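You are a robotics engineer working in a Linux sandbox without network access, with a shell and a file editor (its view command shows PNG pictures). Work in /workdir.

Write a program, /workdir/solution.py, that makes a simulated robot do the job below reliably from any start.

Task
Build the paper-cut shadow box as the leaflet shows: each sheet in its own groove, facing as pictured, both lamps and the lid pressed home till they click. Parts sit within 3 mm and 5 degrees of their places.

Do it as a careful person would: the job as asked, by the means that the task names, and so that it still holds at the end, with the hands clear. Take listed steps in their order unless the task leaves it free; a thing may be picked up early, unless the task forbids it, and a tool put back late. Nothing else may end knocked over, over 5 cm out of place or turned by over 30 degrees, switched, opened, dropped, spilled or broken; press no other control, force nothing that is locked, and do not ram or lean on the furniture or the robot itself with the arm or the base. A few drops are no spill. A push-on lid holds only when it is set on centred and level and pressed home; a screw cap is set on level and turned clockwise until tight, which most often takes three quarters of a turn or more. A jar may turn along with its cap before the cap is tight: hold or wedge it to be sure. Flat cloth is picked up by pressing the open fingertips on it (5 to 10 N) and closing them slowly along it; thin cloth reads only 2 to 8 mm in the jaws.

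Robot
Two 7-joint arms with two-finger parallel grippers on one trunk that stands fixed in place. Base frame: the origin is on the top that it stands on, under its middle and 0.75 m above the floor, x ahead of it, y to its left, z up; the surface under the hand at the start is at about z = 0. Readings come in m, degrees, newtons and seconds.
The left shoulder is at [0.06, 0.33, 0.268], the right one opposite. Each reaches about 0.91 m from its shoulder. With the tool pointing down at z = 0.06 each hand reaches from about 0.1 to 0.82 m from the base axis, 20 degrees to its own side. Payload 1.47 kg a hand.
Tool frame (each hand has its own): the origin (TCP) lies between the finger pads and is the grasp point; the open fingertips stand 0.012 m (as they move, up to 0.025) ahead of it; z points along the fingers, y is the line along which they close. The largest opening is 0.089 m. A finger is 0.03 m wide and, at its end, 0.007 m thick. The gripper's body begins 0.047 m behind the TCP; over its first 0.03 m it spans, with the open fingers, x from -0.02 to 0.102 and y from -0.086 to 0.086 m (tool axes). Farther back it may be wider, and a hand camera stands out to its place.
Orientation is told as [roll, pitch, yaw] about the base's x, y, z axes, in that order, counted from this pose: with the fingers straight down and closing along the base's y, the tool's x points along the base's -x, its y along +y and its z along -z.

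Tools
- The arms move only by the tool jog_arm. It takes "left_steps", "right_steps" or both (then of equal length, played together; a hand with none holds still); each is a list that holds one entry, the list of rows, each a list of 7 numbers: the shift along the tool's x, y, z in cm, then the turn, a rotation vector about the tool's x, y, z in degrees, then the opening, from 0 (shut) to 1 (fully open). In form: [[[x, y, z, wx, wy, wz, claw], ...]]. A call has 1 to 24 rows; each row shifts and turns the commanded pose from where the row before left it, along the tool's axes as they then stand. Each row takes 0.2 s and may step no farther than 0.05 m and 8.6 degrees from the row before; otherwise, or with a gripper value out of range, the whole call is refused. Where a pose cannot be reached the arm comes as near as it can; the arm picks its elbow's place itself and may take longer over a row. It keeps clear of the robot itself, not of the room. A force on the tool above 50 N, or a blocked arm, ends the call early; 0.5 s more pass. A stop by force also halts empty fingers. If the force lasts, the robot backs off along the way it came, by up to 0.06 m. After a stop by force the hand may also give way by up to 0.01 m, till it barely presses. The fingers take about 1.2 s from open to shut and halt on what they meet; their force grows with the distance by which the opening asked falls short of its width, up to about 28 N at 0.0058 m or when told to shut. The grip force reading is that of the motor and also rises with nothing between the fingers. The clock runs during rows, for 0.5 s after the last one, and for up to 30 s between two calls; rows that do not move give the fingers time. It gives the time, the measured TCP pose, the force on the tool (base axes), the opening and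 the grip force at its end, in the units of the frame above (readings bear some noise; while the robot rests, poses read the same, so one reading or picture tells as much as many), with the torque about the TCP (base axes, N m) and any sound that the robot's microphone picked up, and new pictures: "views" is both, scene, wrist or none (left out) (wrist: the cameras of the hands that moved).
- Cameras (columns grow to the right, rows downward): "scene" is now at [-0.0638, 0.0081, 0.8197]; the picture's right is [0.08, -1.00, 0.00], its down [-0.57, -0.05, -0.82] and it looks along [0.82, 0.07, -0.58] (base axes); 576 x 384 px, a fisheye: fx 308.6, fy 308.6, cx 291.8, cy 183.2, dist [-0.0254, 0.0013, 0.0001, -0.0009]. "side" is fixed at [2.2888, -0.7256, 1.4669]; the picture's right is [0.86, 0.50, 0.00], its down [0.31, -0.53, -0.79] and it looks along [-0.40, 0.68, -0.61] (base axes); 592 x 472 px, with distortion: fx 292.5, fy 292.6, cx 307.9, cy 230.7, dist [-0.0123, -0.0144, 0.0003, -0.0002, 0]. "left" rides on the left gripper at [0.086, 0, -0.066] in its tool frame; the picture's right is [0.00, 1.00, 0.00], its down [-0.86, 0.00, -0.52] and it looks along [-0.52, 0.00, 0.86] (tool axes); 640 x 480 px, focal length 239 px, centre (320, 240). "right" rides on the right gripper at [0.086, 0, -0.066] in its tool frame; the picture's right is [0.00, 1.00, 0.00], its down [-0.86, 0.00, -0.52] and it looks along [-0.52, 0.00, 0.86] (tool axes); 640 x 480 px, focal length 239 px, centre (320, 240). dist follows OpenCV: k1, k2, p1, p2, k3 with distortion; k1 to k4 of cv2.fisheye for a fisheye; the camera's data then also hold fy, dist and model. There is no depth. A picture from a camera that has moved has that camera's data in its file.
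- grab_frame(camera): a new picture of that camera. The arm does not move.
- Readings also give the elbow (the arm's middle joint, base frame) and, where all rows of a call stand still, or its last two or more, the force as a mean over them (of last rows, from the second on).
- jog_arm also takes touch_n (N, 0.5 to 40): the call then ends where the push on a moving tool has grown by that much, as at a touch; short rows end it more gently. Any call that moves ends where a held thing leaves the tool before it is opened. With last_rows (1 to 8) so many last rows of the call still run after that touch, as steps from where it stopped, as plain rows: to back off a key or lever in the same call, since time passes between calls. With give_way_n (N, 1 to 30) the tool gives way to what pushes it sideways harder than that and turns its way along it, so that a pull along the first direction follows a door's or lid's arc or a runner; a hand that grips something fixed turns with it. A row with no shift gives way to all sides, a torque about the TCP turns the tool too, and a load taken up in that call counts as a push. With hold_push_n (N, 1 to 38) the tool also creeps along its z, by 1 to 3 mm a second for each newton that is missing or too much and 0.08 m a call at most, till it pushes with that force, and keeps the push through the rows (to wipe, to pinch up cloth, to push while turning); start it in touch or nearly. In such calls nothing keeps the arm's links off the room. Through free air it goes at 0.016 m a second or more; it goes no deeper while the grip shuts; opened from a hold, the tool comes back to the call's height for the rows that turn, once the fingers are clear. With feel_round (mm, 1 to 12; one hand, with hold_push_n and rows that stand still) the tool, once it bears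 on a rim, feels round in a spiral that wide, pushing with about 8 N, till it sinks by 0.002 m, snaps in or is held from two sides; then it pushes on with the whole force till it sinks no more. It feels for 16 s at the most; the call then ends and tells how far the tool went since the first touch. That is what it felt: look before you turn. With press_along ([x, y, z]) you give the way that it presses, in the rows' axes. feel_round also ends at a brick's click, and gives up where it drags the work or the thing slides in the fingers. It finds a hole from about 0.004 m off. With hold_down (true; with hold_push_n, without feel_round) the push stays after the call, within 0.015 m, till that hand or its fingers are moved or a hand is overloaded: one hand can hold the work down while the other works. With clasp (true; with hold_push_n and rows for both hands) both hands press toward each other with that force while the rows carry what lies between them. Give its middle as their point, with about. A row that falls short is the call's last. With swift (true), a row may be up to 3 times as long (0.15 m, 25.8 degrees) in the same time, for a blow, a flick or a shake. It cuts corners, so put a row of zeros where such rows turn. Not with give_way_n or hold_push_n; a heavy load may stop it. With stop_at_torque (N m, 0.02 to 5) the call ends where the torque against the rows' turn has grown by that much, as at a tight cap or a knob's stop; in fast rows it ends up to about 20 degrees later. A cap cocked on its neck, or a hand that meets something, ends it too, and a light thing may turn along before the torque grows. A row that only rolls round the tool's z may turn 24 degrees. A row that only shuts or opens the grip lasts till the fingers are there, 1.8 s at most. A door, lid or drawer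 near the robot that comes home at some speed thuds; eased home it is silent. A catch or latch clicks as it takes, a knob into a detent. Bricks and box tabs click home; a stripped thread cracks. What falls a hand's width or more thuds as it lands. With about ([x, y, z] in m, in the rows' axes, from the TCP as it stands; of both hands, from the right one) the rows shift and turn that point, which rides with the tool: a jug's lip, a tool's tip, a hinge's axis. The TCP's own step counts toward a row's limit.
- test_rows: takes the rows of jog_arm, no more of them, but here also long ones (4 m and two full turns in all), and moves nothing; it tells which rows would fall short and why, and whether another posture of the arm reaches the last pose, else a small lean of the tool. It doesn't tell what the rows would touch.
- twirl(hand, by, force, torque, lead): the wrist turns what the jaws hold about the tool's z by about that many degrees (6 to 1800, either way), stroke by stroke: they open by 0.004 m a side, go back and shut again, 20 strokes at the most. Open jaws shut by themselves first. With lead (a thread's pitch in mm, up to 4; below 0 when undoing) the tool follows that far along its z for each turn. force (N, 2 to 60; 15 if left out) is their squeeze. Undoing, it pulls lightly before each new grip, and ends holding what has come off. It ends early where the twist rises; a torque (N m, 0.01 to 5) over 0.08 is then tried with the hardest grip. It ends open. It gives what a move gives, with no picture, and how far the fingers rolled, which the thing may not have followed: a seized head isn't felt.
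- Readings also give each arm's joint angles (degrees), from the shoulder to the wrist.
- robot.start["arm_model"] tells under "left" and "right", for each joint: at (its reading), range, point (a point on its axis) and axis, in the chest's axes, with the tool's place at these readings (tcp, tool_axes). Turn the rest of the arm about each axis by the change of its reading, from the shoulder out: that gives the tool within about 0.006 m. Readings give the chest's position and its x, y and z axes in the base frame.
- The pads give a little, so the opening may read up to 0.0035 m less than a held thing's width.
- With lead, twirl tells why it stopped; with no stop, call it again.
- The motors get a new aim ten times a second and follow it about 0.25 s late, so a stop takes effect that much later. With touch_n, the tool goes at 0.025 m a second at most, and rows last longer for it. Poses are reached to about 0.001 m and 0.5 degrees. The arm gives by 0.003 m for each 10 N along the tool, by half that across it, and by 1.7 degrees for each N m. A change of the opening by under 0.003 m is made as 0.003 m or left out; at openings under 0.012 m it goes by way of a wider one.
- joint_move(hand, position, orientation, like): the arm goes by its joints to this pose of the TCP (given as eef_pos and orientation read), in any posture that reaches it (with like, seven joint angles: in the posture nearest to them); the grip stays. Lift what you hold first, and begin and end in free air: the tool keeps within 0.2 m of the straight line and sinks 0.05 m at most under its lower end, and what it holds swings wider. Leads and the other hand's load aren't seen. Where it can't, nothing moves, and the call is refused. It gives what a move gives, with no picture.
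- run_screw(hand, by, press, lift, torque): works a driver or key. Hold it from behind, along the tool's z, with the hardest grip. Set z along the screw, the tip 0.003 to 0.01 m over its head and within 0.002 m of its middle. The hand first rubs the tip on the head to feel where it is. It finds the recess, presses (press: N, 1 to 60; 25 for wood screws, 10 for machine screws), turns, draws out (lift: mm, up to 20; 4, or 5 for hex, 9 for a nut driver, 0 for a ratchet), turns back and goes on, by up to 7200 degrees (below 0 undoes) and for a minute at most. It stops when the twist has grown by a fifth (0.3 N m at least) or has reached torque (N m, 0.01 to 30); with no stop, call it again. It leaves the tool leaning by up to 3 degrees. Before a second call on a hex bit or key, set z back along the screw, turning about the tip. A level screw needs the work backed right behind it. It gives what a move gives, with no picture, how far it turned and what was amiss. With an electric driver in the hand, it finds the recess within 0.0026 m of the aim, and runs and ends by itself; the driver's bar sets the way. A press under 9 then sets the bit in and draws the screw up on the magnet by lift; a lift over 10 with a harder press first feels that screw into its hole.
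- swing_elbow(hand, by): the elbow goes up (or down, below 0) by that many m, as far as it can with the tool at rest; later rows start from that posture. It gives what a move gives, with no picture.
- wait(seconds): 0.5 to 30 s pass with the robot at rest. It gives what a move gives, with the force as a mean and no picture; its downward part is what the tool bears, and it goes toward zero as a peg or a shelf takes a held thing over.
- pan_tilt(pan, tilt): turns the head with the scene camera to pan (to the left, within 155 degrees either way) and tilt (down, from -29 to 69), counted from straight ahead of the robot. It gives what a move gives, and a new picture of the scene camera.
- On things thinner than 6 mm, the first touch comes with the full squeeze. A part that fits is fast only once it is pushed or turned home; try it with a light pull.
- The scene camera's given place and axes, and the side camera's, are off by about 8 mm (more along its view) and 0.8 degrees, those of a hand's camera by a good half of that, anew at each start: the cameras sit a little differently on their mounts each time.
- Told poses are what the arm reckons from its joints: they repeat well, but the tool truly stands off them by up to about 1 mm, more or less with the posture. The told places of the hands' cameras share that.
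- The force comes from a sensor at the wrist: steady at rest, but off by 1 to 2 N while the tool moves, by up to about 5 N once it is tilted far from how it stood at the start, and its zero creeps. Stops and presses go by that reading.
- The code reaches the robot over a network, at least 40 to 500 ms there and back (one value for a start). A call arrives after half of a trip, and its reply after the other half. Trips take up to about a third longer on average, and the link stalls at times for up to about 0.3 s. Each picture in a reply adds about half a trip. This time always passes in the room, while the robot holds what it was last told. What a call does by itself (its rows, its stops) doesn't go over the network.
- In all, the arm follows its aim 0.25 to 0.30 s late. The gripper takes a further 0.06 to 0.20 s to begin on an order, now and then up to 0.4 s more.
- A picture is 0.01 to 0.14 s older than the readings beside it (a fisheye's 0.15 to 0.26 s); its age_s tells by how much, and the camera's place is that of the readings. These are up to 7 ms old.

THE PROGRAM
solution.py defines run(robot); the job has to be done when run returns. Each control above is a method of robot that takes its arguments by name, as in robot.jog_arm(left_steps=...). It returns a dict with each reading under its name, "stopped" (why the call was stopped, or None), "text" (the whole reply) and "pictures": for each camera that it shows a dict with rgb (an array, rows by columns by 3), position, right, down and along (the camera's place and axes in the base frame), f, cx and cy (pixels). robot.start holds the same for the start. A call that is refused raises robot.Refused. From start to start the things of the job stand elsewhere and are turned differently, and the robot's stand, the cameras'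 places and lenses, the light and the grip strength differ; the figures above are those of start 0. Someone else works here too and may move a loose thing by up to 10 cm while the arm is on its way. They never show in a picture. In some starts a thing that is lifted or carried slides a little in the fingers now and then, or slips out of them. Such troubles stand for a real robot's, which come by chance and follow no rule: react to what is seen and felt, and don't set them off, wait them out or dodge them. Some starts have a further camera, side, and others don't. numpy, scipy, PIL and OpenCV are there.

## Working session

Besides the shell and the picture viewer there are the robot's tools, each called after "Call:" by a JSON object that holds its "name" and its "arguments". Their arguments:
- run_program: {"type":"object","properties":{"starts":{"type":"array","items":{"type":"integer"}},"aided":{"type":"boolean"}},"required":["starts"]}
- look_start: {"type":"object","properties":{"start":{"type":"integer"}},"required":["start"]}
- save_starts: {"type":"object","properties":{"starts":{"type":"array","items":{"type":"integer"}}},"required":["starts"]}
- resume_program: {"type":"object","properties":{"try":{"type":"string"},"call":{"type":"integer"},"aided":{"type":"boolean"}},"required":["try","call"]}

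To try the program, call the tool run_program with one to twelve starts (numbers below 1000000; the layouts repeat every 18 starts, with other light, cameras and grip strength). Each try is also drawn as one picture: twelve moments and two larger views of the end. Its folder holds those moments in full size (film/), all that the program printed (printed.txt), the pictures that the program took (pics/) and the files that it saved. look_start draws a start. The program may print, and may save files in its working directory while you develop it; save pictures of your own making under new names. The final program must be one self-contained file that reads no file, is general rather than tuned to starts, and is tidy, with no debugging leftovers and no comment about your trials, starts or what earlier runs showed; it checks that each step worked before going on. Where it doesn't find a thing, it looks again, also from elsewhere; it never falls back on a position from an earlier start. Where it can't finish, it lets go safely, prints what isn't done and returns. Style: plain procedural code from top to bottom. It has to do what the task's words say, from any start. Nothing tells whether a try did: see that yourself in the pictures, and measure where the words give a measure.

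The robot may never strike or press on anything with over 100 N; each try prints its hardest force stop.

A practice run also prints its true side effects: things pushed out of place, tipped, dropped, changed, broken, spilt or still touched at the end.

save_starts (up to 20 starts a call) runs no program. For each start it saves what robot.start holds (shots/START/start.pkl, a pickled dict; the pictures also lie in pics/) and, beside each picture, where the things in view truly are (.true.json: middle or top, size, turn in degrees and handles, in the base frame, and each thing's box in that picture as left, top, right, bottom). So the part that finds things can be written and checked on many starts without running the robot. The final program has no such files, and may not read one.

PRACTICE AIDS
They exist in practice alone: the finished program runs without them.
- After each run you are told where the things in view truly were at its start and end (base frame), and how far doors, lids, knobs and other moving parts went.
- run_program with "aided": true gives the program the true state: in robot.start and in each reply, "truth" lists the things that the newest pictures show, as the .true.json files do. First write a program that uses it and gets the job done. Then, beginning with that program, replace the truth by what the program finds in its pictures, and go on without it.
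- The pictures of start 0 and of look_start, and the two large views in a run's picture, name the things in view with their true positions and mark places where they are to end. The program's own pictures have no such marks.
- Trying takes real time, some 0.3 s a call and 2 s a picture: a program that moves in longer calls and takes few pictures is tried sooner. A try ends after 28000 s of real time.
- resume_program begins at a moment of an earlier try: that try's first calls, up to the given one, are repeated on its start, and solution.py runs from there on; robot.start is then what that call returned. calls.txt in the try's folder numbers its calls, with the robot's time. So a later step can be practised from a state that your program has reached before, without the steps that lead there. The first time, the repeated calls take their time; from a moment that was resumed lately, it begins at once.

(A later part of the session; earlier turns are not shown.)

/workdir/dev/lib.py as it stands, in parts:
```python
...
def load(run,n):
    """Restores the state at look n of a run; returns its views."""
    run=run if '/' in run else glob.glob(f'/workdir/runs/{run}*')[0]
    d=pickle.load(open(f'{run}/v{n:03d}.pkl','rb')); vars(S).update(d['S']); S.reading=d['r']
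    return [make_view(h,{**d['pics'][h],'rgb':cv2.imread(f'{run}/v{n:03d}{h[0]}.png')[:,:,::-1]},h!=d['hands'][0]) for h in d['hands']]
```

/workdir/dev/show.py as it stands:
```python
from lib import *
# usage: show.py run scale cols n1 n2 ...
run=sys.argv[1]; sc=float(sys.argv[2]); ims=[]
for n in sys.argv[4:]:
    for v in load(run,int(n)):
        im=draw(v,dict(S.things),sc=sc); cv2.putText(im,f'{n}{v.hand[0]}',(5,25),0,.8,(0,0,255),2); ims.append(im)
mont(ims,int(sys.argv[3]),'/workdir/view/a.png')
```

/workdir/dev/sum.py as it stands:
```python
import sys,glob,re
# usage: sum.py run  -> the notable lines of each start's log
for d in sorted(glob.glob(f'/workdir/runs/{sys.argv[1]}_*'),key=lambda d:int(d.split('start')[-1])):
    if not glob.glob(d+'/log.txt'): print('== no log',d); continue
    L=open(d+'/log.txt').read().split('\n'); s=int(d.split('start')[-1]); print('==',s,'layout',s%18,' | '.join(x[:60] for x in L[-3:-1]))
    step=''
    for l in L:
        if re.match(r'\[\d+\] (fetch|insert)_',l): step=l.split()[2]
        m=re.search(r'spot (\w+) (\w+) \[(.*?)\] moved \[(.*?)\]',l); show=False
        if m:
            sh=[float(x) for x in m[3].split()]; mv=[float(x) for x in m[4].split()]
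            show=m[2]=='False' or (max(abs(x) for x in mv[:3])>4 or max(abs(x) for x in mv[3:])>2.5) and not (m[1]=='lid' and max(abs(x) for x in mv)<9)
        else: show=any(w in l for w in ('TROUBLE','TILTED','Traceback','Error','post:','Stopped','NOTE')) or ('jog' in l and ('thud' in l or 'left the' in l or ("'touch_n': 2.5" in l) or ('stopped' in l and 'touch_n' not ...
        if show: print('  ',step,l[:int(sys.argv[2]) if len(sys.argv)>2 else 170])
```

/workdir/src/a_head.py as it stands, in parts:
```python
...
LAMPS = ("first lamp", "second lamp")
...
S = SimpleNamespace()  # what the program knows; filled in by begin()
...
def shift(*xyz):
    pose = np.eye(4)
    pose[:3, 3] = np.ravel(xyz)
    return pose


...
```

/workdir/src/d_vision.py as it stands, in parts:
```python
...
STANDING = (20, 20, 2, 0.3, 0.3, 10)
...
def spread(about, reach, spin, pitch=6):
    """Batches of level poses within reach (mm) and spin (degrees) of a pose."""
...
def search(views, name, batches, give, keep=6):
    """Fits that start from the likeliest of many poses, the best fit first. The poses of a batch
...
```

```bash
cd /workdir; cut -c1-200 runs/022_start4/log.txt | head -70; cd dev; python show.py 022_start4 1 3 15 16 17 18 19
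```

```text
[3] seek left frame
[27] calibrated left [-1.  -5.4 -0.5  0.1 -0.3  0.1] nudges [0.1 0.1 0.1 0.1 0.1] frame [560.7  51.4  12.3   0.   -0.1   3.2]
[40]   untangle left [ 92. -52. -62. 108. -45. 100. -57.] -> [ 32. -14. -33. 112.  -8.  80. -89.] [-0.1  0.1 -0.5]
[63] calibrated right [ 0.8  2.3  1.6 -0.1 -0.4  0.2] nudges [0.1 0.1 0.1 0.  0.1] frame [559.2  50.2  10.8  -0.2   0.1   3.3]
[68] seek left lid
[72]    frame [559.2  50.2  10.8  -0.2   0.1   3.3]
[72]    first lamp [578.3 127.8  12.1   0.1   0.1   3.2]
[72]    second lamp [424.9 323.7  12.5   0.   -0.1   3.2]
[72]    rack [ 562.6 -190.2   11.6   -0.1    0.1    3.2]
[72]    white diffuser [ 427.9 -197.8   12.    -0.1    0.1    3.2]
[72]    orange sunset [ 562.6 -190.2   11.6   -0.1    0.1    3.2]
[72]    purple mountain [ 652.5 -185.1   11.4   -0.1    0.1    3.2]
[72]    green hill [ 472.8 -195.2   11.9   -0.1    0.1    3.2]
[72]    blue boat [ 697.4 -182.6   11.3   -0.1    0.1    3.2]
[72]    black fir [ 517.7 -192.7   11.7   -0.1    0.1    3.2]
[72]    gold pane [ 607.6 -187.7   11.5   -0.1    0.1    3.2]
[72]    lid [594.8 288.5  17.1   0.5   1.6   3.3]
[72] fetch_lamp first lamp
[88]   v15 spot first True [75.] moved [-2.   3.5 -0.  -0.1 -0.1  0. ] 0.1s
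[94] insert_lamp first lamp
[99]   v16 spot frame False [ 7. 11.] moved [-0.  0.  0.  0. -0. -0.] 0.5s
[99]   TROUBLE in insert_lamp : the frame is not where it was
The first lamp: the frame is not where it was.
[100] find_again left frame
[104] seek right frame
[141]   TROUBLE in seek : the frame is nowhere to be seen
[141]   TROUBLE in find_again : the frame is nowhere to be seen
The first lamp: the frame is nowhere to be seen.
[142] insert_lamp first lamp
[154]   v23 spot frame False [3. 7.] moved [-0.  0.  0.  0. -0. -0.] 0.6s
[154]   TROUBLE in insert_lamp : the frame is not where it was
The first lamp: the frame is not where it was.
[156] find_again left frame
[161] seek right frame
[198]   TROUBLE in seek : the frame is nowhere to be seen
[198]   TROUBLE in find_again : the frame is nowhere to be seen
The first lamp: the frame is nowhere to be seen.
[199] insert_lamp first lamp
[211]   v30 spot frame False [3. 5.] moved [-0.  0.  0.  0. -0. -0.] 0.6s
[211]   TROUBLE in insert_lamp : the frame is not where it was
The first lamp: the frame is not where it was.
[213] find_again left frame
[218] seek right frame
[255]   TROUBLE in seek : the frame is nowhere to be seen
[255]   TROUBLE in find_again : the frame is nowhere to be seen
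The first lamp: the frame is nowhere to be seen.
Stopped: the first lamp would not go in.
[261] set_aside left
[272]   jog l {'touch_n': 3} [579.7  83.  106.7] F [0.3, 0.1, -4.4] T [0.3, 0.01, -0.02] op 16.8 ['stopped in row 1']
[283]   untangle left [ 54. -19. -51. 111. -15.  82. -82.] -> [  7. -11. -11. 112.  -2.  79. -93.] [ 0.3 -0.1  0.4]
Not done: first lamp, second lamp, white diffuser, orange sunset, purple mountain, green hill, blue boat, black fir, gold pane, lid
rss 310 cpu 22
```

View /workdir/view/a.png

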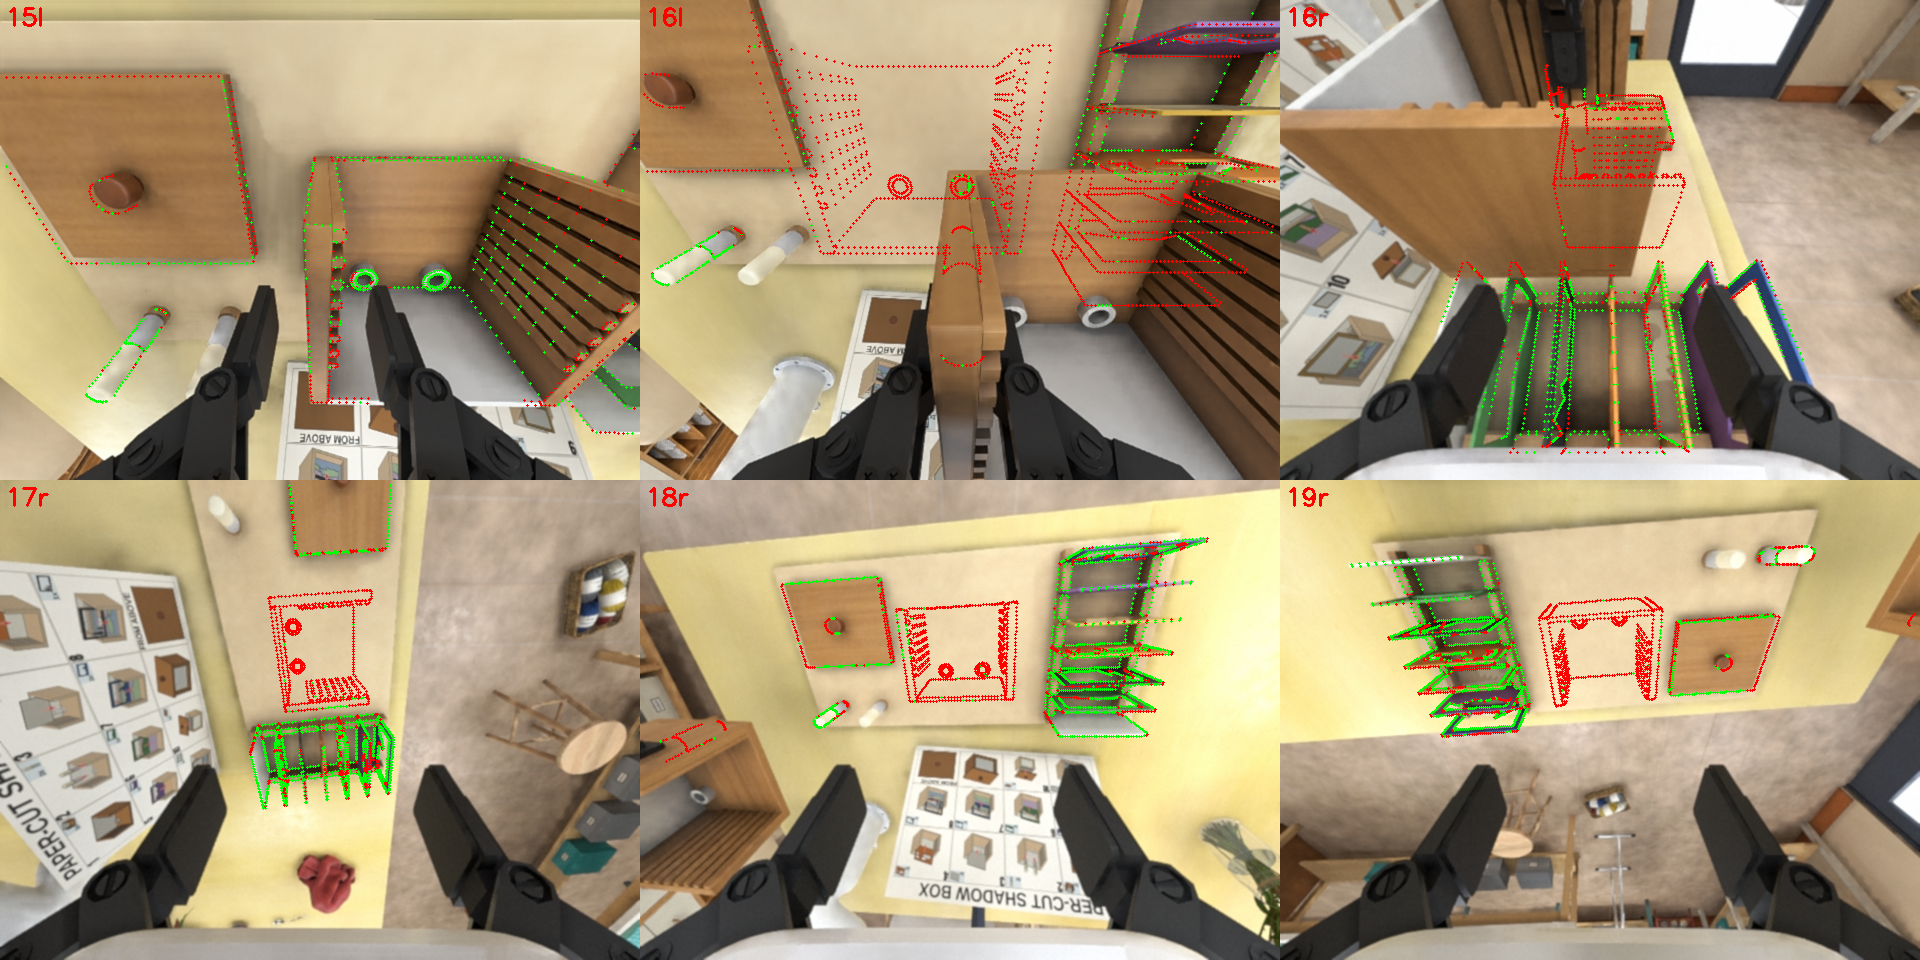

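```bash
cd /workdir/dev; cat > t.py <<'E'
from lib import *
for d in sorted(glob.glob('/workdir/runs/02[02]_*')+glob.glob('/workdir/runs/019_*')):
    # the look of find_lamps is the last left look before the first right one
    n=min(int(f[-8:-5]) for f in glob.glob(d+'/v*r.png'))-1
    vs=load(d,n-2)+load(d,n-1)+load(d,n)
    frame=S.things['frame']
    found = search(vs, LAMPS[0], spread(frame @ shift(-100, 200, 0), 150, 0, 4), STANDING, 12)
    print(d[-12:],n,[(tuple((inv(frame)@p)[:2,3].round().astype(int).tolist()),round(s,2)) for p,s in found[:6]])
E
python t.py
```

```text
s/019_start1 7 [((-121, 279), np.float64(0.88)), ((-121, 190), np.float64(0.78)), ((36, 73), np.float64(0.6)), ((-232, 188), np.float64(0.39)), ((-227, 188), np.float64(0.37)), ((-19, 148), np.float64(0.35))]
/019_start12 7 [((-120, 280), np.float64(0.9)), ((-121, 190), np.float64(0.84)), ((-59, 82), np.float64(0.74)), ((35, 76), np.float64(0.61)), ((24, 248), np.float64(0.41)), ((-247, 136), np.float64(0.36))]
/019_start14 7 [((-120, 280), np.float64(0.94)), ((-121, 190), np.float64(0.86)), ((35, 76), np.float64(0.68)), ((35, 76), np.float64(0.68)), ((-240, 210), np.float64(0.47)), ((-74, 67), np.float64(0.37))]
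s/019_start2 7 [((-120, 279), np.float64(0.9)), ((-120, 190), np.float64(0.88)), ((-59, 82), np.float64(0.54)), ((-256, 232), np.float64(0.33)), ((-249, 117), np.float64(0.3)), ((-252, 125), np.float64(0.27))]
s/019_start3 7 [((-120, 279), np.float64(0.91)), ((-121, 190), np.float64(0.82)), ((38, 74), np.float64(0.77)), ((32, 72), np.float64(0.57)), ((-60, 85), np.float64(0.48)), ((-14, 156), np.float64(0.4))]
/019_start35 7 [((-120, 279), np.float64(0.87)), ((-120, 190), np.float64(0.84)), ((-255, 206), np.float64(0.45)), ((37, 232), np.float64(0.39)), ((-59, 82), np.float64(0.36)), ((24, 80), np.float64(0.36))]
/019_start45 7 [((-121, 279), np.float64(0.88)), ((-121, 190), np.float64(0.79)), ((35, 75), np.float64(0.71)), ((20, 72), np.float64(0.66)), ((-60, 83), np.float64(0.49)), ((-255, 164), np.float64(0.29))]
/019_start63 7 [((-120, 280), np.float64(0.88)), ((-121, 190), np.float64(0.82)), ((31, 71), np.float64(0.64)), ((32, 72), np.float64(0.61)), ((-244, 263), np.float64(0.35)), ((-37, 260), np.float64(0.31))]
s/020_start0 7 [((-120, 280), np.float64(0.87)), ((-120, 280), np.float64(0.87)), ((-121, 190), np.float64(0.79)), ((34, 76), np.float64(0.75)), ((8, 75), np.float64(0.69)), ((21, 75), np.float64(0.58))]
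/020_start10 7 [((-120, 279), np.float64(0.89)), ((-121, 190), np.float64(0.86)), ((36, 73), np.float64(0.64)), ((-59, 83), np.float64(0.56)), ((18, 71), np.float64(0.53)), ((-260, 66), np.float64(0.32))]
/020_start14 7 [((-120, 279), np.float64(0.9)), ((-121, 190), np.float64(0.82)), ((38, 75), np.float64(0.79)), ((20, 73), np.float64(0.68)), ((-60, 82), np.float64(0.54)), ((-240, 210), np.float64(0.44))]
s/020_start2 8 [((-120, 280), np.float64(0.85)), ((-121, 190), np.float64(0.83)), ((-3, 77), np.float64(0.81)), ((24, 77), np.float64(0.58)), ((-249, 230), np.float64(0.34)), ((-249, 137), np.float64(0.3))]
s/020_start4 7 [((-121, 280), np.float64(0.93)), ((-121, 190), np.float64(0.83)), ((39, 75), np.float64(0.7)), ((-60, 82), np.float64(0.69)), ((-239, 125), np.float64(0.34)), ((-14, 154), np.float64(0.3))]
s/020_start6 7 [((-121, 279), np.float64(0.91)), ((-121, 190), np.float64(0.85)), ((-58, 81), np.float64(0.46)), ((-253, 92), np.float64(0.38)), ((-242, 204), np.float64(0.36)), ((-246, 69), np.float64(0.31))]
s/020_start7 8 [((-120, 279), np.float64(0.83)), ((-121, 190), np.float64(0.82)), ((38, 79), np.float64(0.6)), ((-240, 111), np.float64(0.29)), ((-239, 244), np.float64(0.27)), ((23, 213), np.float64(0.27))]
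s/020_start8 7 [((-120, 280), np.float64(0.87)), ((-121, 190), np.float64(0.84)), ((38, 75), np.float64(0.63)), ((-59, 84), np.float64(0.42)), ((-17, 153), np.float64(0.31)), ((-242, 263), np.float64(0.28))]
s/022_start0 7 [((-121, 190), np.float64(0.88)), ((-120, 281), np.float64(0.87)), ((22, 76), np.float64(0.79)), ((35, 76), np.float64(0.76)), ((-59, 85), np.float64(0.48)), ((16, 251), np.float64(0.39))]
/022_start10 7 [((-120, 280), np.float64(0.92)), ((-121, 190), np.float64(0.88)), ((26, 76), np.float64(0.86)), ((20, 73), np.float64(0.51)), ((-59, 84), np.float64(0.37)), ((-260, 66), np.float64(0.36))]
/022_start14 7 [((-121, 280), np.float64(0.9)), ((-121, 190), np.float64(0.82)), ((39, 75), np.float64(0.75)), ((-60, 86), np.float64(0.45)), ((-242, 210), np.float64(0.43)), ((-232, 201), np.float64(0.42))]
s/022_start2 8 [((-120, 279), np.float64(0.85)), ((-120, 190), np.float64(0.82)), ((23, 77), np.float64(0.49)), ((35, 77), np.float64(0.39)), ((-74, 67), np.float64(0.38)), ((-59, 83), np.float64(0.34))]
s/022_start4 7 [((-120, 280), np.float64(0.9)), ((-121, 190), np.float64(0.86)), ((35, 75), np.float64(0.78)), ((-60, 82), np.float64(0.65)), ((-14, 157), np.float64(0.34)), ((-34, 257), np.float64(0.34))]
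s/022_start6 7 [((-121, 279), np.float64(0.94)), ((-121, 189), np.float64(0.88)), ((24, 77), np.float64(0.71)), ((-60, 82), np.float64(0.42)), ((-242, 204), np.float64(0.37)), ((8, 84), np.float64(0.37))]
s/022_start7 8 [((-121, 190), np.float64(0.83)), ((-120, 280), np.float64(0.8)), ((51, 79), np.float64(0.72)), ((23, 78), np.float64(0.5)), ((-247, 113), np.float64(0.31)), ((-264, 220), np.float64(0.29))]
s/022_start8 7 [((-120, 279), np.float64(0.84)), ((-121, 190), np.float64(0.79)), ((39, 75), np.float64(0.74)), ((-73, 66), np.float64(0.38)), ((-225, 147), np.float64(0.29)), ((-234, 161), np.float64(0.28))]
```

```bash
cd /workdir; python dev/sum.py 022 200 | cut -c1-230
```

```text
== 0 layout 0 Not done: orange sunset, purple mountain, green hill, blue b | rss 310 cpu 17
   orange [234] NOTE dropped orange sunset [  -7. -111.  133.]
   orange [235]   TROUBLE in fetch_sheet : the orange sunset is not where it was
   orange [265]   NOTE found orange sunset in frame axes [ -11.3 -296.5  109.9 -179.4   -5.3   -0. ] v29 ([0.616, -0.246, 0.067], 180, 'err', array([ 0.,  1., -0.]))
   orange [265]   NOTE plan slants 46 45 goal [-135.  -11.   72.   90.   -0.    0.]
   orange [328]   NOTE found orange sunset in frame axes [-145.6 -249.7   71.1   90.1   -0.2   -0.2] v33 ([0.483, -0.262, 0.084], 90, 'err', array([-1.,  1., -1.]))
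   orange [328]   NOTE plan slants 45 45 goal [-135.   -0.    0.    0.    0.   -0.]
   orange [342]   jog r {} [ 491.9 -343.   330. ] F [0.6, 0.5, 0.4] T [-0.07, 0.04, 0.02] op 17.5 ['the right forearm leant on something, up to 80 N', 'hardest press of base, trunk or arm so far: 67 N', 'stops 
   orange Stopped: the right arm was stopped on its way.
== 2 layout 2 Not done: white diffuser, orange sunset, purple mountain, gr | rss 310 cpu 61
   white [244] NOTE dropped white diffuser [ -50. -225.  136.]
   white [246]   jog r {} [ 572.8 -236.3  266.3] F [0.0, 0.2, -0.3] T [-0.01, -0.03, 0.0] op 11.9 ['heard: thud']
   white [246]   TROUBLE in fetch_sheet : the white diffuser is not where it was
   white [311]   NOTE found white diffuser in frame axes [ -52.1 -251.3  125.  -164.8   -0.5   -0.6] v32 ([0.572, -0.238, 0.083], 15, 'err', array([ 0., -0.,  1.]))
   white [311]   NOTE plan slants 45 60 goal [-135.  -11.   72.   90.    0.   -0.]
   white [342]   TROUBLE in stand_up : the fingers did not get it
   white [342]   TROUBLE in fetch_sheet : the fingers did not get it
   white [425]   NOTE found white diffuser in frame axes [ -52.7 -250.1  124.8 -165.4   -1.4    2.1] v40 ([0.571, -0.238, 0.082], 15, 'err', array([-1.,  0.,  2.]))
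   white [425]   NOTE plan slants 60 45 goal [-135.  -11.   72.   90.    0.   -0.]
   white [453]   TROUBLE in stand_up : the fingers did not get it
   white [453]   TROUBLE in fetch_sheet : the fingers did not get it
   white [536]   NOTE found white diffuser in frame axes [ -50.3 -249.7  124.5 -165.6   -1.1    1.3] v48 ([0.572, -0.238, 0.082], 15, 'err', array([1., 0., 1.]))
   white [536]   NOTE plan slants 59 45 goal [-135.  -11.   72.   90.    0.   -0.]
   white [564]   TROUBLE in stand_up : the fingers did not get it
   white [564]   TROUBLE in fetch_sheet : the fingers did not get it
   white [647]   NOTE found white diffuser in frame axes [ -53.9 -249.5  122.4 -165.4   -0.7   -1.7] v56 ([0.571, -0.238, 0.082], 15, 'err', array([ 0.,  1., -1.]))
   white [647]   NOTE plan slants 60 45 goal [-135.  -11.   72.   90.    0.   -0.]
   white [674]   TROUBLE in stand_up : the fingers did not get it
   white [674]   TROUBLE in fetch_sheet : the fingers did not get it
   white [757]   NOTE found white diffuser in frame axes [ -52.3 -249.9  124.7 -165.4   -1.    -0.3] v64 ([0.571, -0.238, 0.082], 15, 'err', array([1., 0., 1.]))
   white [757]   NOTE plan slants 60 45 goal [-135.  -11.   72.   90.    0.   -0.]
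   white [787]   TROUBLE in stand_up : the fingers did not get it
   white [787]   TROUBLE in fetch_sheet : the fingers did not get it
   white Stopped: the white diffuser would not go in.
== 4 layout 4 Not done: first lamp, second lamp, white diffuser, orange su | rss 310 cpu 22
   first [99]   v16 spot frame False [ 7. 11.] moved [-0.  0.  0.  0. -0. -0.] 0.5s
   first [99]   TROUBLE in insert_lamp : the frame is not where it was
   first [141]   TROUBLE in seek : the frame is nowhere to be seen
   first [141]   TROUBLE in find_again : the frame is nowhere to be seen
   first [154]   v23 spot frame False [3. 7.] moved [-0.  0.  0.  0. -0. -0.] 0.6s
   first [154]   TROUBLE in insert_lamp : the frame is not where it was
   first [198]   TROUBLE in seek : the frame is nowhere to be seen
   first [198]   TROUBLE in find_again : the frame is nowhere to be seen
   first [211]   v30 spot frame False [3. 5.] moved [-0.  0.  0.  0. -0. -0.] 0.6s
   first [211]   TROUBLE in insert_lamp : the frame is not where it was
   first [255]   TROUBLE in seek : the frame is nowhere to be seen
   first [255]   TROUBLE in find_again : the frame is nowhere to be seen
   first Stopped: the first lamp would not go in.
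== 6 layout 6 Not done: white diffuser, orange sunset, purple mountain, gr | rss 310 cpu 29
   white [203] NOTE dropped white diffuser [-18.   0. 133.]
   white [204]   TROUBLE in fetch_sheet : the white diffuser is not where it was
   white [229]   NOTE found white diffuser in frame axes [-18.5   0.6 123.7  -0.7 179.6   0. ] v25 ([0.591, -0.001, 0.079], 0, 'err', array([1., 1., 1.]))
   white [229]   NOTE plan slants 45 45 goal [-135. -121.   72.  -90.    0.   -0.]
   white [302]   NOTE found white diffuser in frame axes [-145.  -359.    72.6  -90.    -1.1   -0.8] v29 ([0.481, -0.31, 0.084], 90, 'err', array([ 0., -1.,  1.]))
   white [302]   NOTE plan slants 45 45 goal [-135.    0.    0.    0.    0.   -0.]
   white [379]   NOTE found white diffuser in frame axes [-139.9 -239.2  110.9    0.2 -177.9   -0.3] v33 ([0.481, -0.245, 0.067], 178, 'err', array([ 0., -1.,  1.]))
   white [379]   NOTE plan slants 45 45 goal [-135.  -11.   72.   90.   -0.   -0.]
   white [440]   NOTE found white diffuser in frame axes [-143.8 -253.9   72.3   90.    -0.2    0.1] v37 ([0.483, -0.315, 0.084], 90, 'err', array([-0., -0.,  1.]))
   white [440]   NOTE plan slants 45 45 goal [-135.    0.    0.    0.    0.   -0.]
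   white [454]   jog r {} [ 487.1 -398.6  331.7] F [-1.1, -1.9, 3.8] T [-0.21, -0.07, -0.07] op 17.7 ['the right forearm leant on something, up to 32 N', 'stops so far: 1', 'stopped in row 5 (right hand): the 
   white Stopped: the right arm was stopped on its way.
== 7 layout 7 The shadow box is built. | rss 310 cpu 32
   orange [247] NOTE dropped orange sunset [ -6.  -1. 133.]
   orange [248]   TROUBLE in fetch_sheet : the orange sunset is not where it was
   orange [347]   TROUBLE in find_again : the orange sunset is not where it was
   orange [347]   NOTE not found ([0.604, -0.049, 0.079], 0, 'err', array([  1.,  -1., 120.]))
   orange [376]   NOTE found orange sunset in frame axes [-6.5  2.4 11.1  1.2 -0.4 -0.3] v44 ([0.604, -0.049, 0.079], 0, 'err', array([ 0.,  1., -1.]))
   blue [470] NOTE dropped blue boat [  32. -110.  133.]
   blue [472]   TROUBLE in fetch_sheet : the blue boat is not where it was
   blue [499]   NOTE found blue boat in frame axes [  32.6 -111.   119.9    8.4   -0.     0.2] v58 ([0.65, -0.166, 0.186], 8, 'err', array([ 0.,  1., -0.]))
   blue [499]   NOTE plan slants 8 0 goal [-90.   0.   0.  -0.  -0.  -0.]
   blue [558]   NOTE found blue boat in frame axes [-100.5 -240.5   -0.5   -0.    -1.2   -0.1] v62 ([0.523, -0.295, 0.067], 1, 'err', array([ 1.,  0., -1.]))
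== 8 layout 8 Not done: white diffuser, orange sunset, purple mountain, gr | rss 310 cpu 30
   white [199] NOTE dropped white diffuser [-19.  -1. 131.]
   white [200]   TROUBLE in fetch_sheet : the white diffuser is not where it was
   white [261]   NOTE found white diffuser in frame axes [-20.    3.9 122.2 180.    0.3   0.2] v29 ([0.54, 0.0, 0.079], 0, 'err', array([-0.,  3., -0.]))
   white [261]   NOTE plan slants 30 60 goal [-135. -121.   72.  -90.   -0.    0.]
   white [332]   NOTE found white diffuser in frame axes [-146.7 -361.6   71.1  -89.9   -2.1   -2. ] v33 ([0.43, -0.314, 0.084], 90, 'err', array([ 0.,  0., -1.]))
   white [332]   NOTE plan slants 30 60 goal [-135.    0.    0.    0.   -0.    0.]
   white [408]   NOTE found white diffuser in frame axes [-147.7 -240.6  109.3   -0.3  177.7    0.2] v37 ([0.428, -0.247, 0.067], 178, 'err', array([ 0., -0., -0.]))
   white [408]   NOTE plan slants 75 15 goal [-135.  -11.   72.   90.    0.    0.]
   white [451]   jog r {} [ 381.8 -267.8  329.5] F [-0.3, 1.5, 0.0] T [-0.19, -0.05, -0.01] op 88.9 ['the right forearm leant on something, up to 57 N', 'hardest press of base, trunk or arm so far: 56 N', 'sto
   white Stopped: the right arm was stopped on its way.
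== 10 layout 10 Not done: white diffuser, orange sunset, purple mountain, gr | rss 295 cpu 12
   white [206] NOTE dropped white diffuser [-19.   0. 133.]
   white [208]   TROUBLE in fetch_sheet : the white diffuser is not where it was
   white [233]   NOTE found white diffuser in frame axes [-17.5  28.2 178.5 133.   -0.4  -0.8] v25 ([0.542, 0.035, 0.153], 47, 'err', array([ 1.,  3., -1.]))
   white [233]   NOTE plan slants 73 60 goal [-135.    0.    0.    0.    0.    0.]
   white [246]   jog r {} [536.2 -73.8 329.1] F [-3.1, 0.5, -0.2] T [0.03, -0.29, -0.41] op 18.5 ['the right upper arm leant on something, up to 52 N', 'hardest press of base, trunk or arm so far: 35 N', 'stop
   white Stopped: the right arm was stopped on its way.
== 14 layout 14 Not done: purple mountain, green hill, blue boat, black fir, | rss 310 cpu 27
   purple [254] NOTE dropped purple mountain [  43. -230.  136.]
   purple [255]   jog r {} [ 566.7 -287.8  265.9] F [-0.1, 0.1, 0.2] T [-0.02, -0.01, -0.01] op 12.0 ['heard: thud']
   purple [255]   TROUBLE in fetch_sheet : the purple mountain is not where it was
   purple [282]   NOTE found purple mountain in frame axes [  35.9 -222.6   19.3   12.    52.9    6.4] v31 ([0.604, -0.275, 0.063], 55, 'err', array([-1., -0., -1.]))
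   purple [282]   TROUBLE in stand_up : the fingers cannot get at it where it lies
   purple [282]   TROUBLE in fetch_sheet : the fingers cannot get at it where it lies
   purple [323]   NOTE found purple mountain in frame axes [  35.9 -222.5   19.5   12.    52.9    6.4] v35 ([0.604, -0.275, 0.063], 55, 'err', array([-1., -0., -1.]))
   purple [323]   TROUBLE in stand_up : the fingers cannot get at it where it lies
   purple [323]   TROUBLE in fetch_sheet : the fingers cannot get at it where it lies
   purple [355]   NOTE found purple mountain in frame axes [  35.9 -223.    19.3   11.9   53.1    6.3] v39 ([0.604, -0.275, 0.063], 55, 'err', array([-1., -0., -1.]))
   purple [355]   TROUBLE in stand_up : the fingers cannot get at it where it lies
   purple [355]   TROUBLE in fetch_sheet : the fingers cannot get at it where it lies
   purple [395]   NOTE found purple mountain in frame axes [  35.8 -223.    19.8   12.    53.2    6.5] v43 ([0.604, -0.275, 0.063], 55, 'err', array([-1., -0., -0.]))
   purple [395]   TROUBLE in stand_up : the fingers cannot get at it where it lies
   purple [395]   TROUBLE in fetch_sheet : the fingers cannot get at it where it lies
   purple [426]   NOTE found purple mountain in frame axes [  35.9 -223.    19.5   11.9   53.1    6.3] v47 ([0.604, -0.275, 0.063], 55, 'err', array([-1., -1., -1.]))
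   purple [426]   TROUBLE in stand_up : the fingers cannot get at it where it lies
   purple [426]   TROUBLE in fetch_sheet : the fingers cannot get at it where it lies
   purple Stopped: the purple mountain would not go in.
```

```bash
cd /workdir; for s in 0 6 8 10; do echo == $s; grep -n "untangle\|leant\|plan slants" runs/022_start$s/log.txt | tail -7 | cut -c1-330; done; ls runs/022_start0/film; tail -12 runs/022_start0/calls.txt | cut -c1-260
```

```text
== 0
4:[33]   untangle left [ 90.  -4. -52. 107. -17.  60.  44.] -> [ 36.  -2.   0. 107. -14.  60.  42.] [ 0.5  0.  -0.8]
65:[265]   NOTE plan slants 46 45 goal [-135.  -11.   72.   90.   -0.    0.]
71:[328]   NOTE plan slants 45 45 goal [-135.   -0.    0.    0.    0.   -0.]
72:[342]   jog r {} [ 491.9 -343.   330. ] F [0.6, 0.5, 0.4] T [-0.07, 0.04, 0.02] op 17.5 ['the right forearm leant on something, up to 80 N', 'hardest press of base, trunk or arm so far: 67 N', 'stops so far: 1', 'stopped in row 5 (right hand): the arm was blocked (forearm on something outside); the commanded pose is now the m
74:[343]   jog l {} [480.6 369.8 330.3] F [-0.1, 0.3, 0.4] T [-0.03, -0.01, 0.01] op 88.7 ['the right forearm leant on something, up to 4 N', 'hardest press of base, trunk or arm so far: 67 N', 'stops so far: 1']
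75:[344]   jog r {} [ 491.9 -342.9  330. ] F [0.7, 0.5, 0.3] T [-0.07, 0.05, 0.03] op 17.5 ['the right forearm leant on something, up to 4 N', 'hardest press of base, trunk or arm so far: 67 N', 'stops so far: 1']
76:[345]   untangle right [ 70. -49. -69. 119.  -6.  69. -72.] -> [  18.  -10.  -37.  117.   35.   79. -105.] [ 0.5 -0.1 -0.1]
== 6
65:[354]   untangle right [-74. -61.  50. 120.  43. 104. 149.] -> [-33. -33.  35. 124.  18.  84. 176.] [-0.1  0.2 -0.1]
68:[379]   NOTE plan slants 45 45 goal [-135.  -11.   72.   90.   -0.   -0.]
74:[440]   NOTE plan slants 45 45 goal [-135.    0.    0.    0.    0.   -0.]
75:[454]   jog r {} [ 487.1 -398.6  331.7] F [-1.1, -1.9, 3.8] T [-0.21, -0.07, -0.07] op 17.7 ['the right forearm leant on something, up to 32 N', 'stops so far: 1', 'stopped in row 5 (right hand): the arm was blocked (forearm on something outside); the commanded pose is now the measured one']
77:[455]   jog l {} [480.2 370.3 330.5] F [-0.5, 0.1, 0.1] T [-0.01, -0.07, 0.0] op 88.7 ['the right forearm leant on something, up to 5 N', 'stops so far: 1']
78:[456]   jog r {} [ 487.1 -398.6  331.7] F [-1.1, -1.9, 3.9] T [-0.21, -0.07, -0.07] op 17.7 ['the right forearm leant on something, up to 5 N', 'stops so far: 1']
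79:[458]   untangle right [ 69. -44. -75. 112.  -1.  77. -84.] -> [   5.   -3.  -35.  109.   38.   90. -116.] [ 0.3 -1.1 -0.1]
== 8
58:[332]   NOTE plan slants 30 60 goal [-135.    0.    0.    0.   -0.    0.]
62:[401]   untangle right [-59. -11.  64. 105.  10.  80.   2.] -> [  1.  -4.   9. 105.   1.  79.   9.] [ 0.6 -0.7 -1.1]
65:[408]   NOTE plan slants 75 15 goal [-135.  -11.   72.   90.    0.    0.]
69:[451]   jog r {} [ 381.8 -267.8  329.5] F [-0.3, 1.5, 0.0] T [-0.19, -0.05, -0.01] op 88.9 ['the right forearm leant on something, up to 57 N', 'hardest press of base, trunk or arm so far: 56 N', 'stops so far: 1', 'stopped in row 13 (right hand): the arm was blocked (forearm on something outside); the commanded pose is now t
71:[452]   jog l {} [480.4 370.1 329.5] F [0.3, -0.7, -0.3] T [0.12, 0.04, -0.02] op 88.9 ['the right forearm leant on something, up to 16 N', 'hardest press of base, trunk or arm so far: 56 N', 'stops so far: 1']
72:[455]   jog r {} [ 480.7 -370.6  330.3] F [-0.2, 0.6, 0.0] T [-0.09, -0.04, 0.01] op 88.9 ['the right forearm leant on something, up to 16 N', 'hardest press of base, trunk or arm so far: 56 N', 'stops so far: 1']
74:[458]   untangle right [ 68. -26. -59. 111. -22.  84. -76.] -> [ 11. -12. -15. 112.  -3.  79. -93.] [-0.3  1.2 -0.2]
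== 10
21:[90]   untangle left [  79.   -1.  -74.   84.   -1.   96. -175.] -> [  79.   -1.  -74.   84.   -1.   96. -175.] [0. 0. 0.]
55:[233]   NOTE plan slants 73 60 goal [-135.    0.    0.    0.    0.    0.]
56:[245]   jog r {} [536.4 -75.8 329.5] F [-3.0, 0.3, 0.0] T [0.0, -0.27, -0.39] op 18.5 ['the right upper arm leant on something, up to 8 N']
57:[246]   jog r {} [536.2 -73.8 329.1] F [-3.1, 0.5, -0.2] T [0.03, -0.29, -0.41] op 18.5 ['the right upper arm leant on something, up to 52 N', 'hardest press of base, trunk or arm so far: 35 N', 'stops so far: 1', 'stopped in row 2 (right hand): the arm was blocked (upper arm on something outside); the commanded pose is now t
59:[247]   jog l {} [479.5 370.2 329.3] F [0.0, -0.2, -0.2] T [0.03, -0.01, -0.01] op 88.8 ['the right upper arm leant on something, up to 5 N', 'hardest press of base, trunk or arm so far: 35 N', 'stops so far: 1']
60:[248]   jog r {} [536.5 -74.5 330. ] F [-3.1, 0.5, -0.2] T [0.03, -0.29, -0.41] op 18.5 ['the right upper arm leant on something, up to 4 N', 'hardest press of base, trunk or arm so far: 35 N', 'stops so far: 1']
61:[250]   untangle right [ 97. -38. -68. 137.  15.  10. -58.] -> [ 60. -14. -37. 131.  70.  29. -96.] [0.2 0.1 0. ]
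00_0s.png
01_18s.png
02_44s.png
03_63s.png
04_93s.png
05_113s.png
06_140s.png
07_167s.png
08_211s.png
09_250s.png
10_310s.png
11_348s.png
168 321.4 s jog_arm
169 322.3 s jog_arm
170 325.7 s jog_arm
171 326.6 s jog_arm
172 327.5 s jog_arm
173 333.6 s jog_arm
174 339.2 s jog_arm
175 341.5 s jog_arm
176 342.6 s jog_arm
177 343.5 s jog_arm
178 345.4 s joint_move
179 347.5 s jog_arm
```

View /workdir/runs/022_start0/film.png

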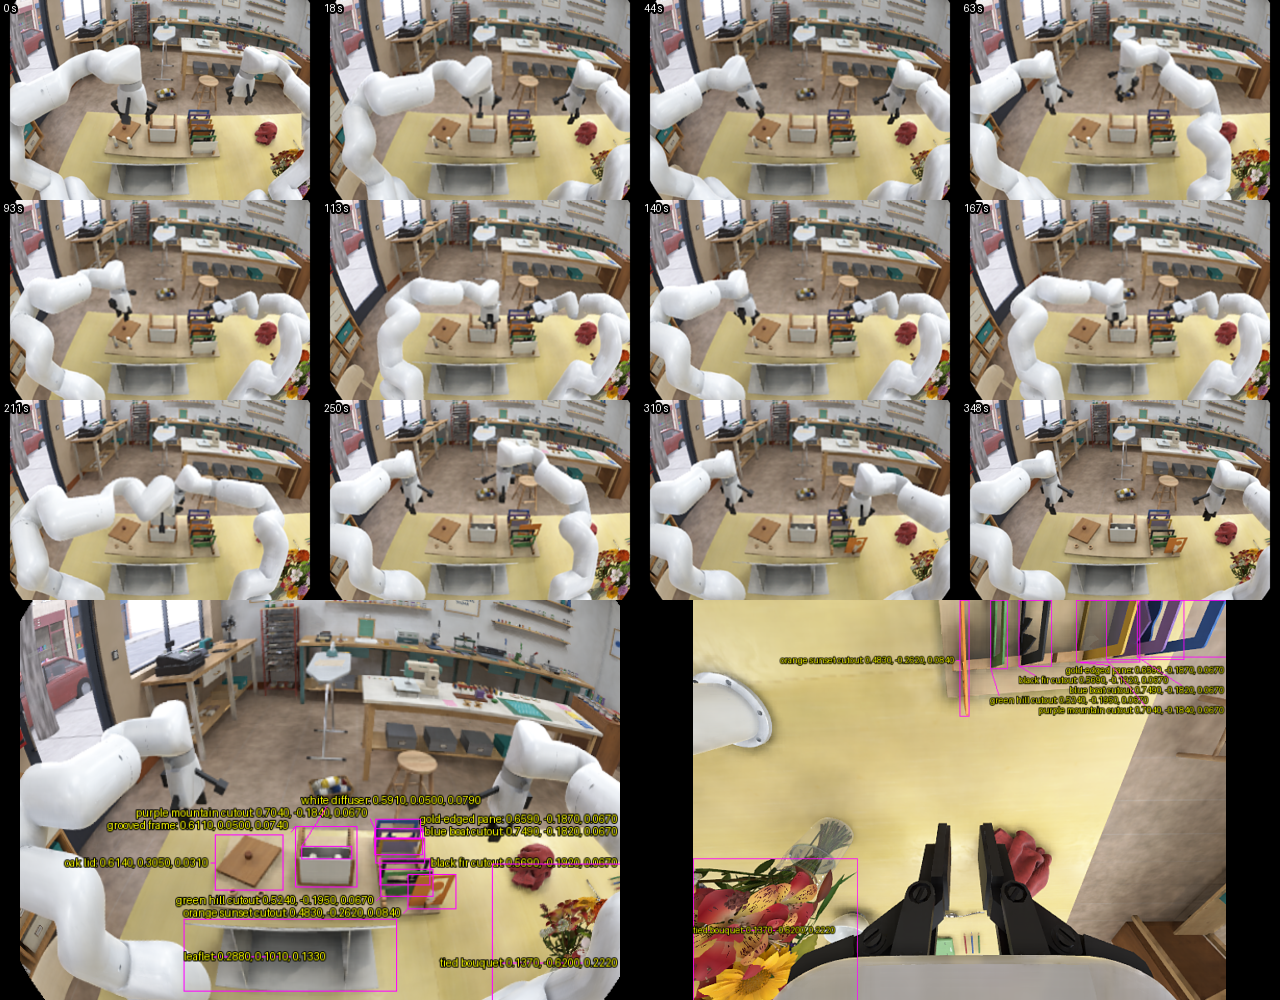

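```bash
cd /workdir/dev; cat > t.py <<'E'
from lib import *
for run in ('019_start12','022_start0'):
  d='/workdir/runs/'+run
  for f in sorted(glob.glob(d+'/v*.pkl')):
    r=pickle.load(open(f,'rb'))['r']
    print(f[-8:-4],round(r['clock']),'R',np.round(r['right_joint angles']).astype(int),(1000*np.array(r['right_elbow'])).round().astype(int),'L',np.round(r['left_joint angles']).astype(int),(1000*np.array(r['left_elbow'])).round().astype(int))
E
python t.py | awk 'NR%2==1' | cut -c1-150; python - <<'E'
import json,glob
for s in range(18):
    T={}
    for f in glob.glob(f'/workdir/shots/{s}/pics/000_*.true.json'):
        for t in json.load(open(f))['things']: T[t['name']]=t
    print(s,[(n[:14],[round(x,2) for x in t['centre']],[round(x,2) for x in t['size']]) for n,t in T.items() if not any(w in n for w in ('cutout','lamp','pane','diffuser','lid','frame','leaflet'))])
E
```

```text
v001 6 R [ 41 -15 -41 112 -10  80 -87] [  53 -381  561] L [  51   30  -32   46   16  106 -152] [199 204 499]
v003 17 R [ 41 -15 -41 112 -10  80 -87] [  53 -381  561] L [  34   39  -36   50   34  105 -126] [257 233 469]
v005 30 R [ 41 -15 -41 112 -10  80 -87] [  53 -381  561] L [ 50  -9 -11 117 -17  57  46] [ 72 332 565]
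v007 41 R [ 41 -15 -41 112 -10  80 -87] [  53 -381  561] L [ 48 -38 -30 133 -18  72  -4] [-16 456 527]
v009 58 R [  18   44  -16   49   44  102 -110] [ 292 -270  445] L [ 11 -12 -14 112  -3  79 -92] [ 52 345 565]
v011 67 R [ 86  14 -47  90   1  68  41] [ 106 -226  543] L [ 11 -12 -14 112  -3  79 -92] [ 52 345 565]
v013 76 R [ 44  10 -42  94  16  79 -91] [ 147 -296  551] L [ 11 -12 -14 112  -3  79 -92] [ 52 345 565]
v015 101 R [  24   24  -39  111   72   94 -136] [ 216 -297  519] L [ 41 -12 -26 142  -7  50  24] [ 62 358 564]
v017 121 R [  24   24  -39  111   72   94 -136] [ 216 -297  519] L [ 49  23 -16 104   8  55  33] [176 219 519]
v019 125 R [  24   24  -39  111   72   94 -136] [ 216 -297  519] L [ 49  23 -16 103   8  55  33] [176 218 518]
v021 133 R [  24   24  -39  111   72   94 -136] [ 216 -297  519] L [ 49  17 -16  94   5  70  35] [159 239 534]
v023 142 R [  24   24  -39  111   72   94 -136] [ 216 -297  519] L [ 48  23 -15 104   7  55  34] [177 221 519]
v025 181 R [  24   24  -39  111   72   94 -136] [ 216 -297  519] L [ 42   9 -15 104   2  67  30] [139 277 550]
v027 190 R [  24   24  -38  111   72   94 -136] [ 216 -297  519] L [ 44  15 -17 114   5  51  29] [160 253 537]
v029 194 R [  24   24  -38  111   72   94 -136] [ 216 -297  519] L [ 44  15 -17 115   6  50  28] [160 254 538]
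v031 234 R [ 32 -23 -25 148  20  52 -96] [  14 -385  557] L [  51  -17   -4  128  -30   54 -114] [ 40 360 564]
v033 248 R [ 48  18 -20  95  33  61 -79] [ 166 -241  532] L [  51  -17   -4  128  -30   54 -114] [ 40 360 564]
v035 262 R [ 48  19 -20  98  34  58 -81] [ 169 -236  529] L [  51  -17   -4  128  -30   54 -114] [ 40 360 564]
v037 279 R [ 47  20 -21  91  34  63 -80] [ 176 -235  525] L [  51  -17   -4  128  -30   54 -114] [ 40 360 564]
v039 296 R [  27   24  -27   97   39   67 -109] [ 215 -278  517] L [  51  -17   -4  128  -30   54 -114] [ 40 360 564]
v041 311 R [ 46  23 -21  88  34  64 -80] [ 184 -230  520] L [  51  -17   -4  128  -30   54 -114] [ 40 360 564]
v043 330 R [  36  -13  -29  139   23   53 -100] [  58 -363  564] L [  51  -17   -4  128  -30   54 -114] [ 40 360 564]
v045 354 R [ 48  27 -25  87  38  64 -83] [ 194 -215  508] L [  51  -17   -4  128  -30   54 -114] [ 40 360 564]
v047 371 R [ 46  29 -25  80  38  69 -82] [ 203 -214  502] L [  51  -17   -4  128  -30   54 -114] [ 40 360 564]
v049 390 R [  38   -3  -32  130   29   55 -104] [ 100 -334  563] L [  51  -17   -4  128  -30   54 -114] [ 40 360 564]
v051 405 R [ 47  33 -29  73  41  73 -82] [ 214 -204  490] L [  51  -17   -4  128  -30   54 -114] [ 40 360 564]
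v053 423 R [  38   17  -37  109   40   64 -111] [ 177 -278  537] L [  51  -17   -4  128  -30   54 -114] [ 40 360 564]
v055 436 R [ 45  35 -28  70  41  73 -82] [ 224 -201  480] L [  51  -17   -4  128  -30   54 -114] [ 40 360 564]
v057 468 R [  20   24  -34  109   71   93 -135] [ 218 -305  519] L [ 32  10 -29 108   5  63  88] [157 300 548]
v059 484 R [  20   24  -34  109   71   93 -135] [ 218 -305  519] L [ 42  23 -15  95   7  64  62] [188 235 519]
v001 14 R [-22 -12  14 112   3  79 -98] [  57 -315  565] L [  45   28  -19   47    9  104 -150] [202 214 503]
v003 23 R [-22 -12  14 112   3  79 -98] [  57 -315  565] L [  27   40  -25   44   30  103 -123] [270 249 463]
v005 34 R [-22 -12  14 112   3  79 -98] [  57 -315  565] L [ 36  -2   0 107 -14  60  42] [ 94 305 563]
v007 46 R [-21 -12  14 112   3  79 -98] [  57 -315  565] L [ 28 -23 -17 126  -4  66 -17] [  6 376 557]
v009 59 R [  -8   50   38   47    7   92 -102] [ 313 -331  426] L [ 35 -14 -36 112  -8  80 -88] [ 53 372 563]
v011 67 R [ 30  19  14  79 -16  72  47] [ 177 -247  529] L [ 35 -14 -36 112  -8  80 -88] [ 53 372 563]
v013 76 R [-15  19  25  80   2  81 -81] [ 202 -345  529] L [ 35 -14 -36 112  -8  80 -88] [ 53 372 563]
v015 96 R [ -33   31   30  101   51   74 -123] [ 232 -410  497] L [ -3  -2  16 131   1  51  16] [101 318 563]
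v017 114 R [ -33   31   30  101   51   74 -123] [ 232 -410  497] L [ 13  32  24  92 -14  60  44] [245 266 493]
v019 154 R [ -33   31   30  101   51   74 -123] [ 232 -410  497] L [ 5 19 24 93 -8 70 34] [196 296 531]
v021 194 R [ -28  -12   32  137   37   59 -111] [  57 -297  564] L [   2  -13   37  122  -17   47 -128] [ 34 300 563]
v023 208 R [ -1  30  38  84   5  60 -64] [ 242 -300  501] L [   2  -13   37  122  -17   47 -128] [ 34 300 563]
v025 225 R [-27  17  35 110  18  57 -97] [ 186 -361  536] L [   2  -13   37  122  -17   47 -128] [ 34 300 563]
v027 253 R [  9  35  31  61 -17  88 -54] [ 258 -272  483] L [-18 -11  11 112   2  79 -97] [ 57 318 565]
v029 265 R [  9  18   4  82  -1  80 103] [ 197 -304  531] L [-18 -11  11 112   2  79 -97] [ 57 318 565]
v031 317 R [ 25  10  -2  92   0  77 -67] [ 155 -287  547] L [-18 -11  11 112   2  79 -97] [ 57 319 565]
v033 328 R [ 27   2 -21 103   0  75  96] [ 121 -320  559] L [-18 -11  11 112   2  79 -97] [ 57 319 565]
0 []
1 [('shadow box boa', [0.5, 0.05, 0.02], [0.7, 0.33, 0.04])]
2 [('tied bouquet', [0.14, -0.67, 0.22], [0.38, 0.29, 0.43]), ('glass jar', [0.15, -0.67, 0.08], [0.1, 0.1, 0.16])]Traceback (most recent call last):
  File "<stdin>", line 6, in <module>
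KeyError: 'size'
```

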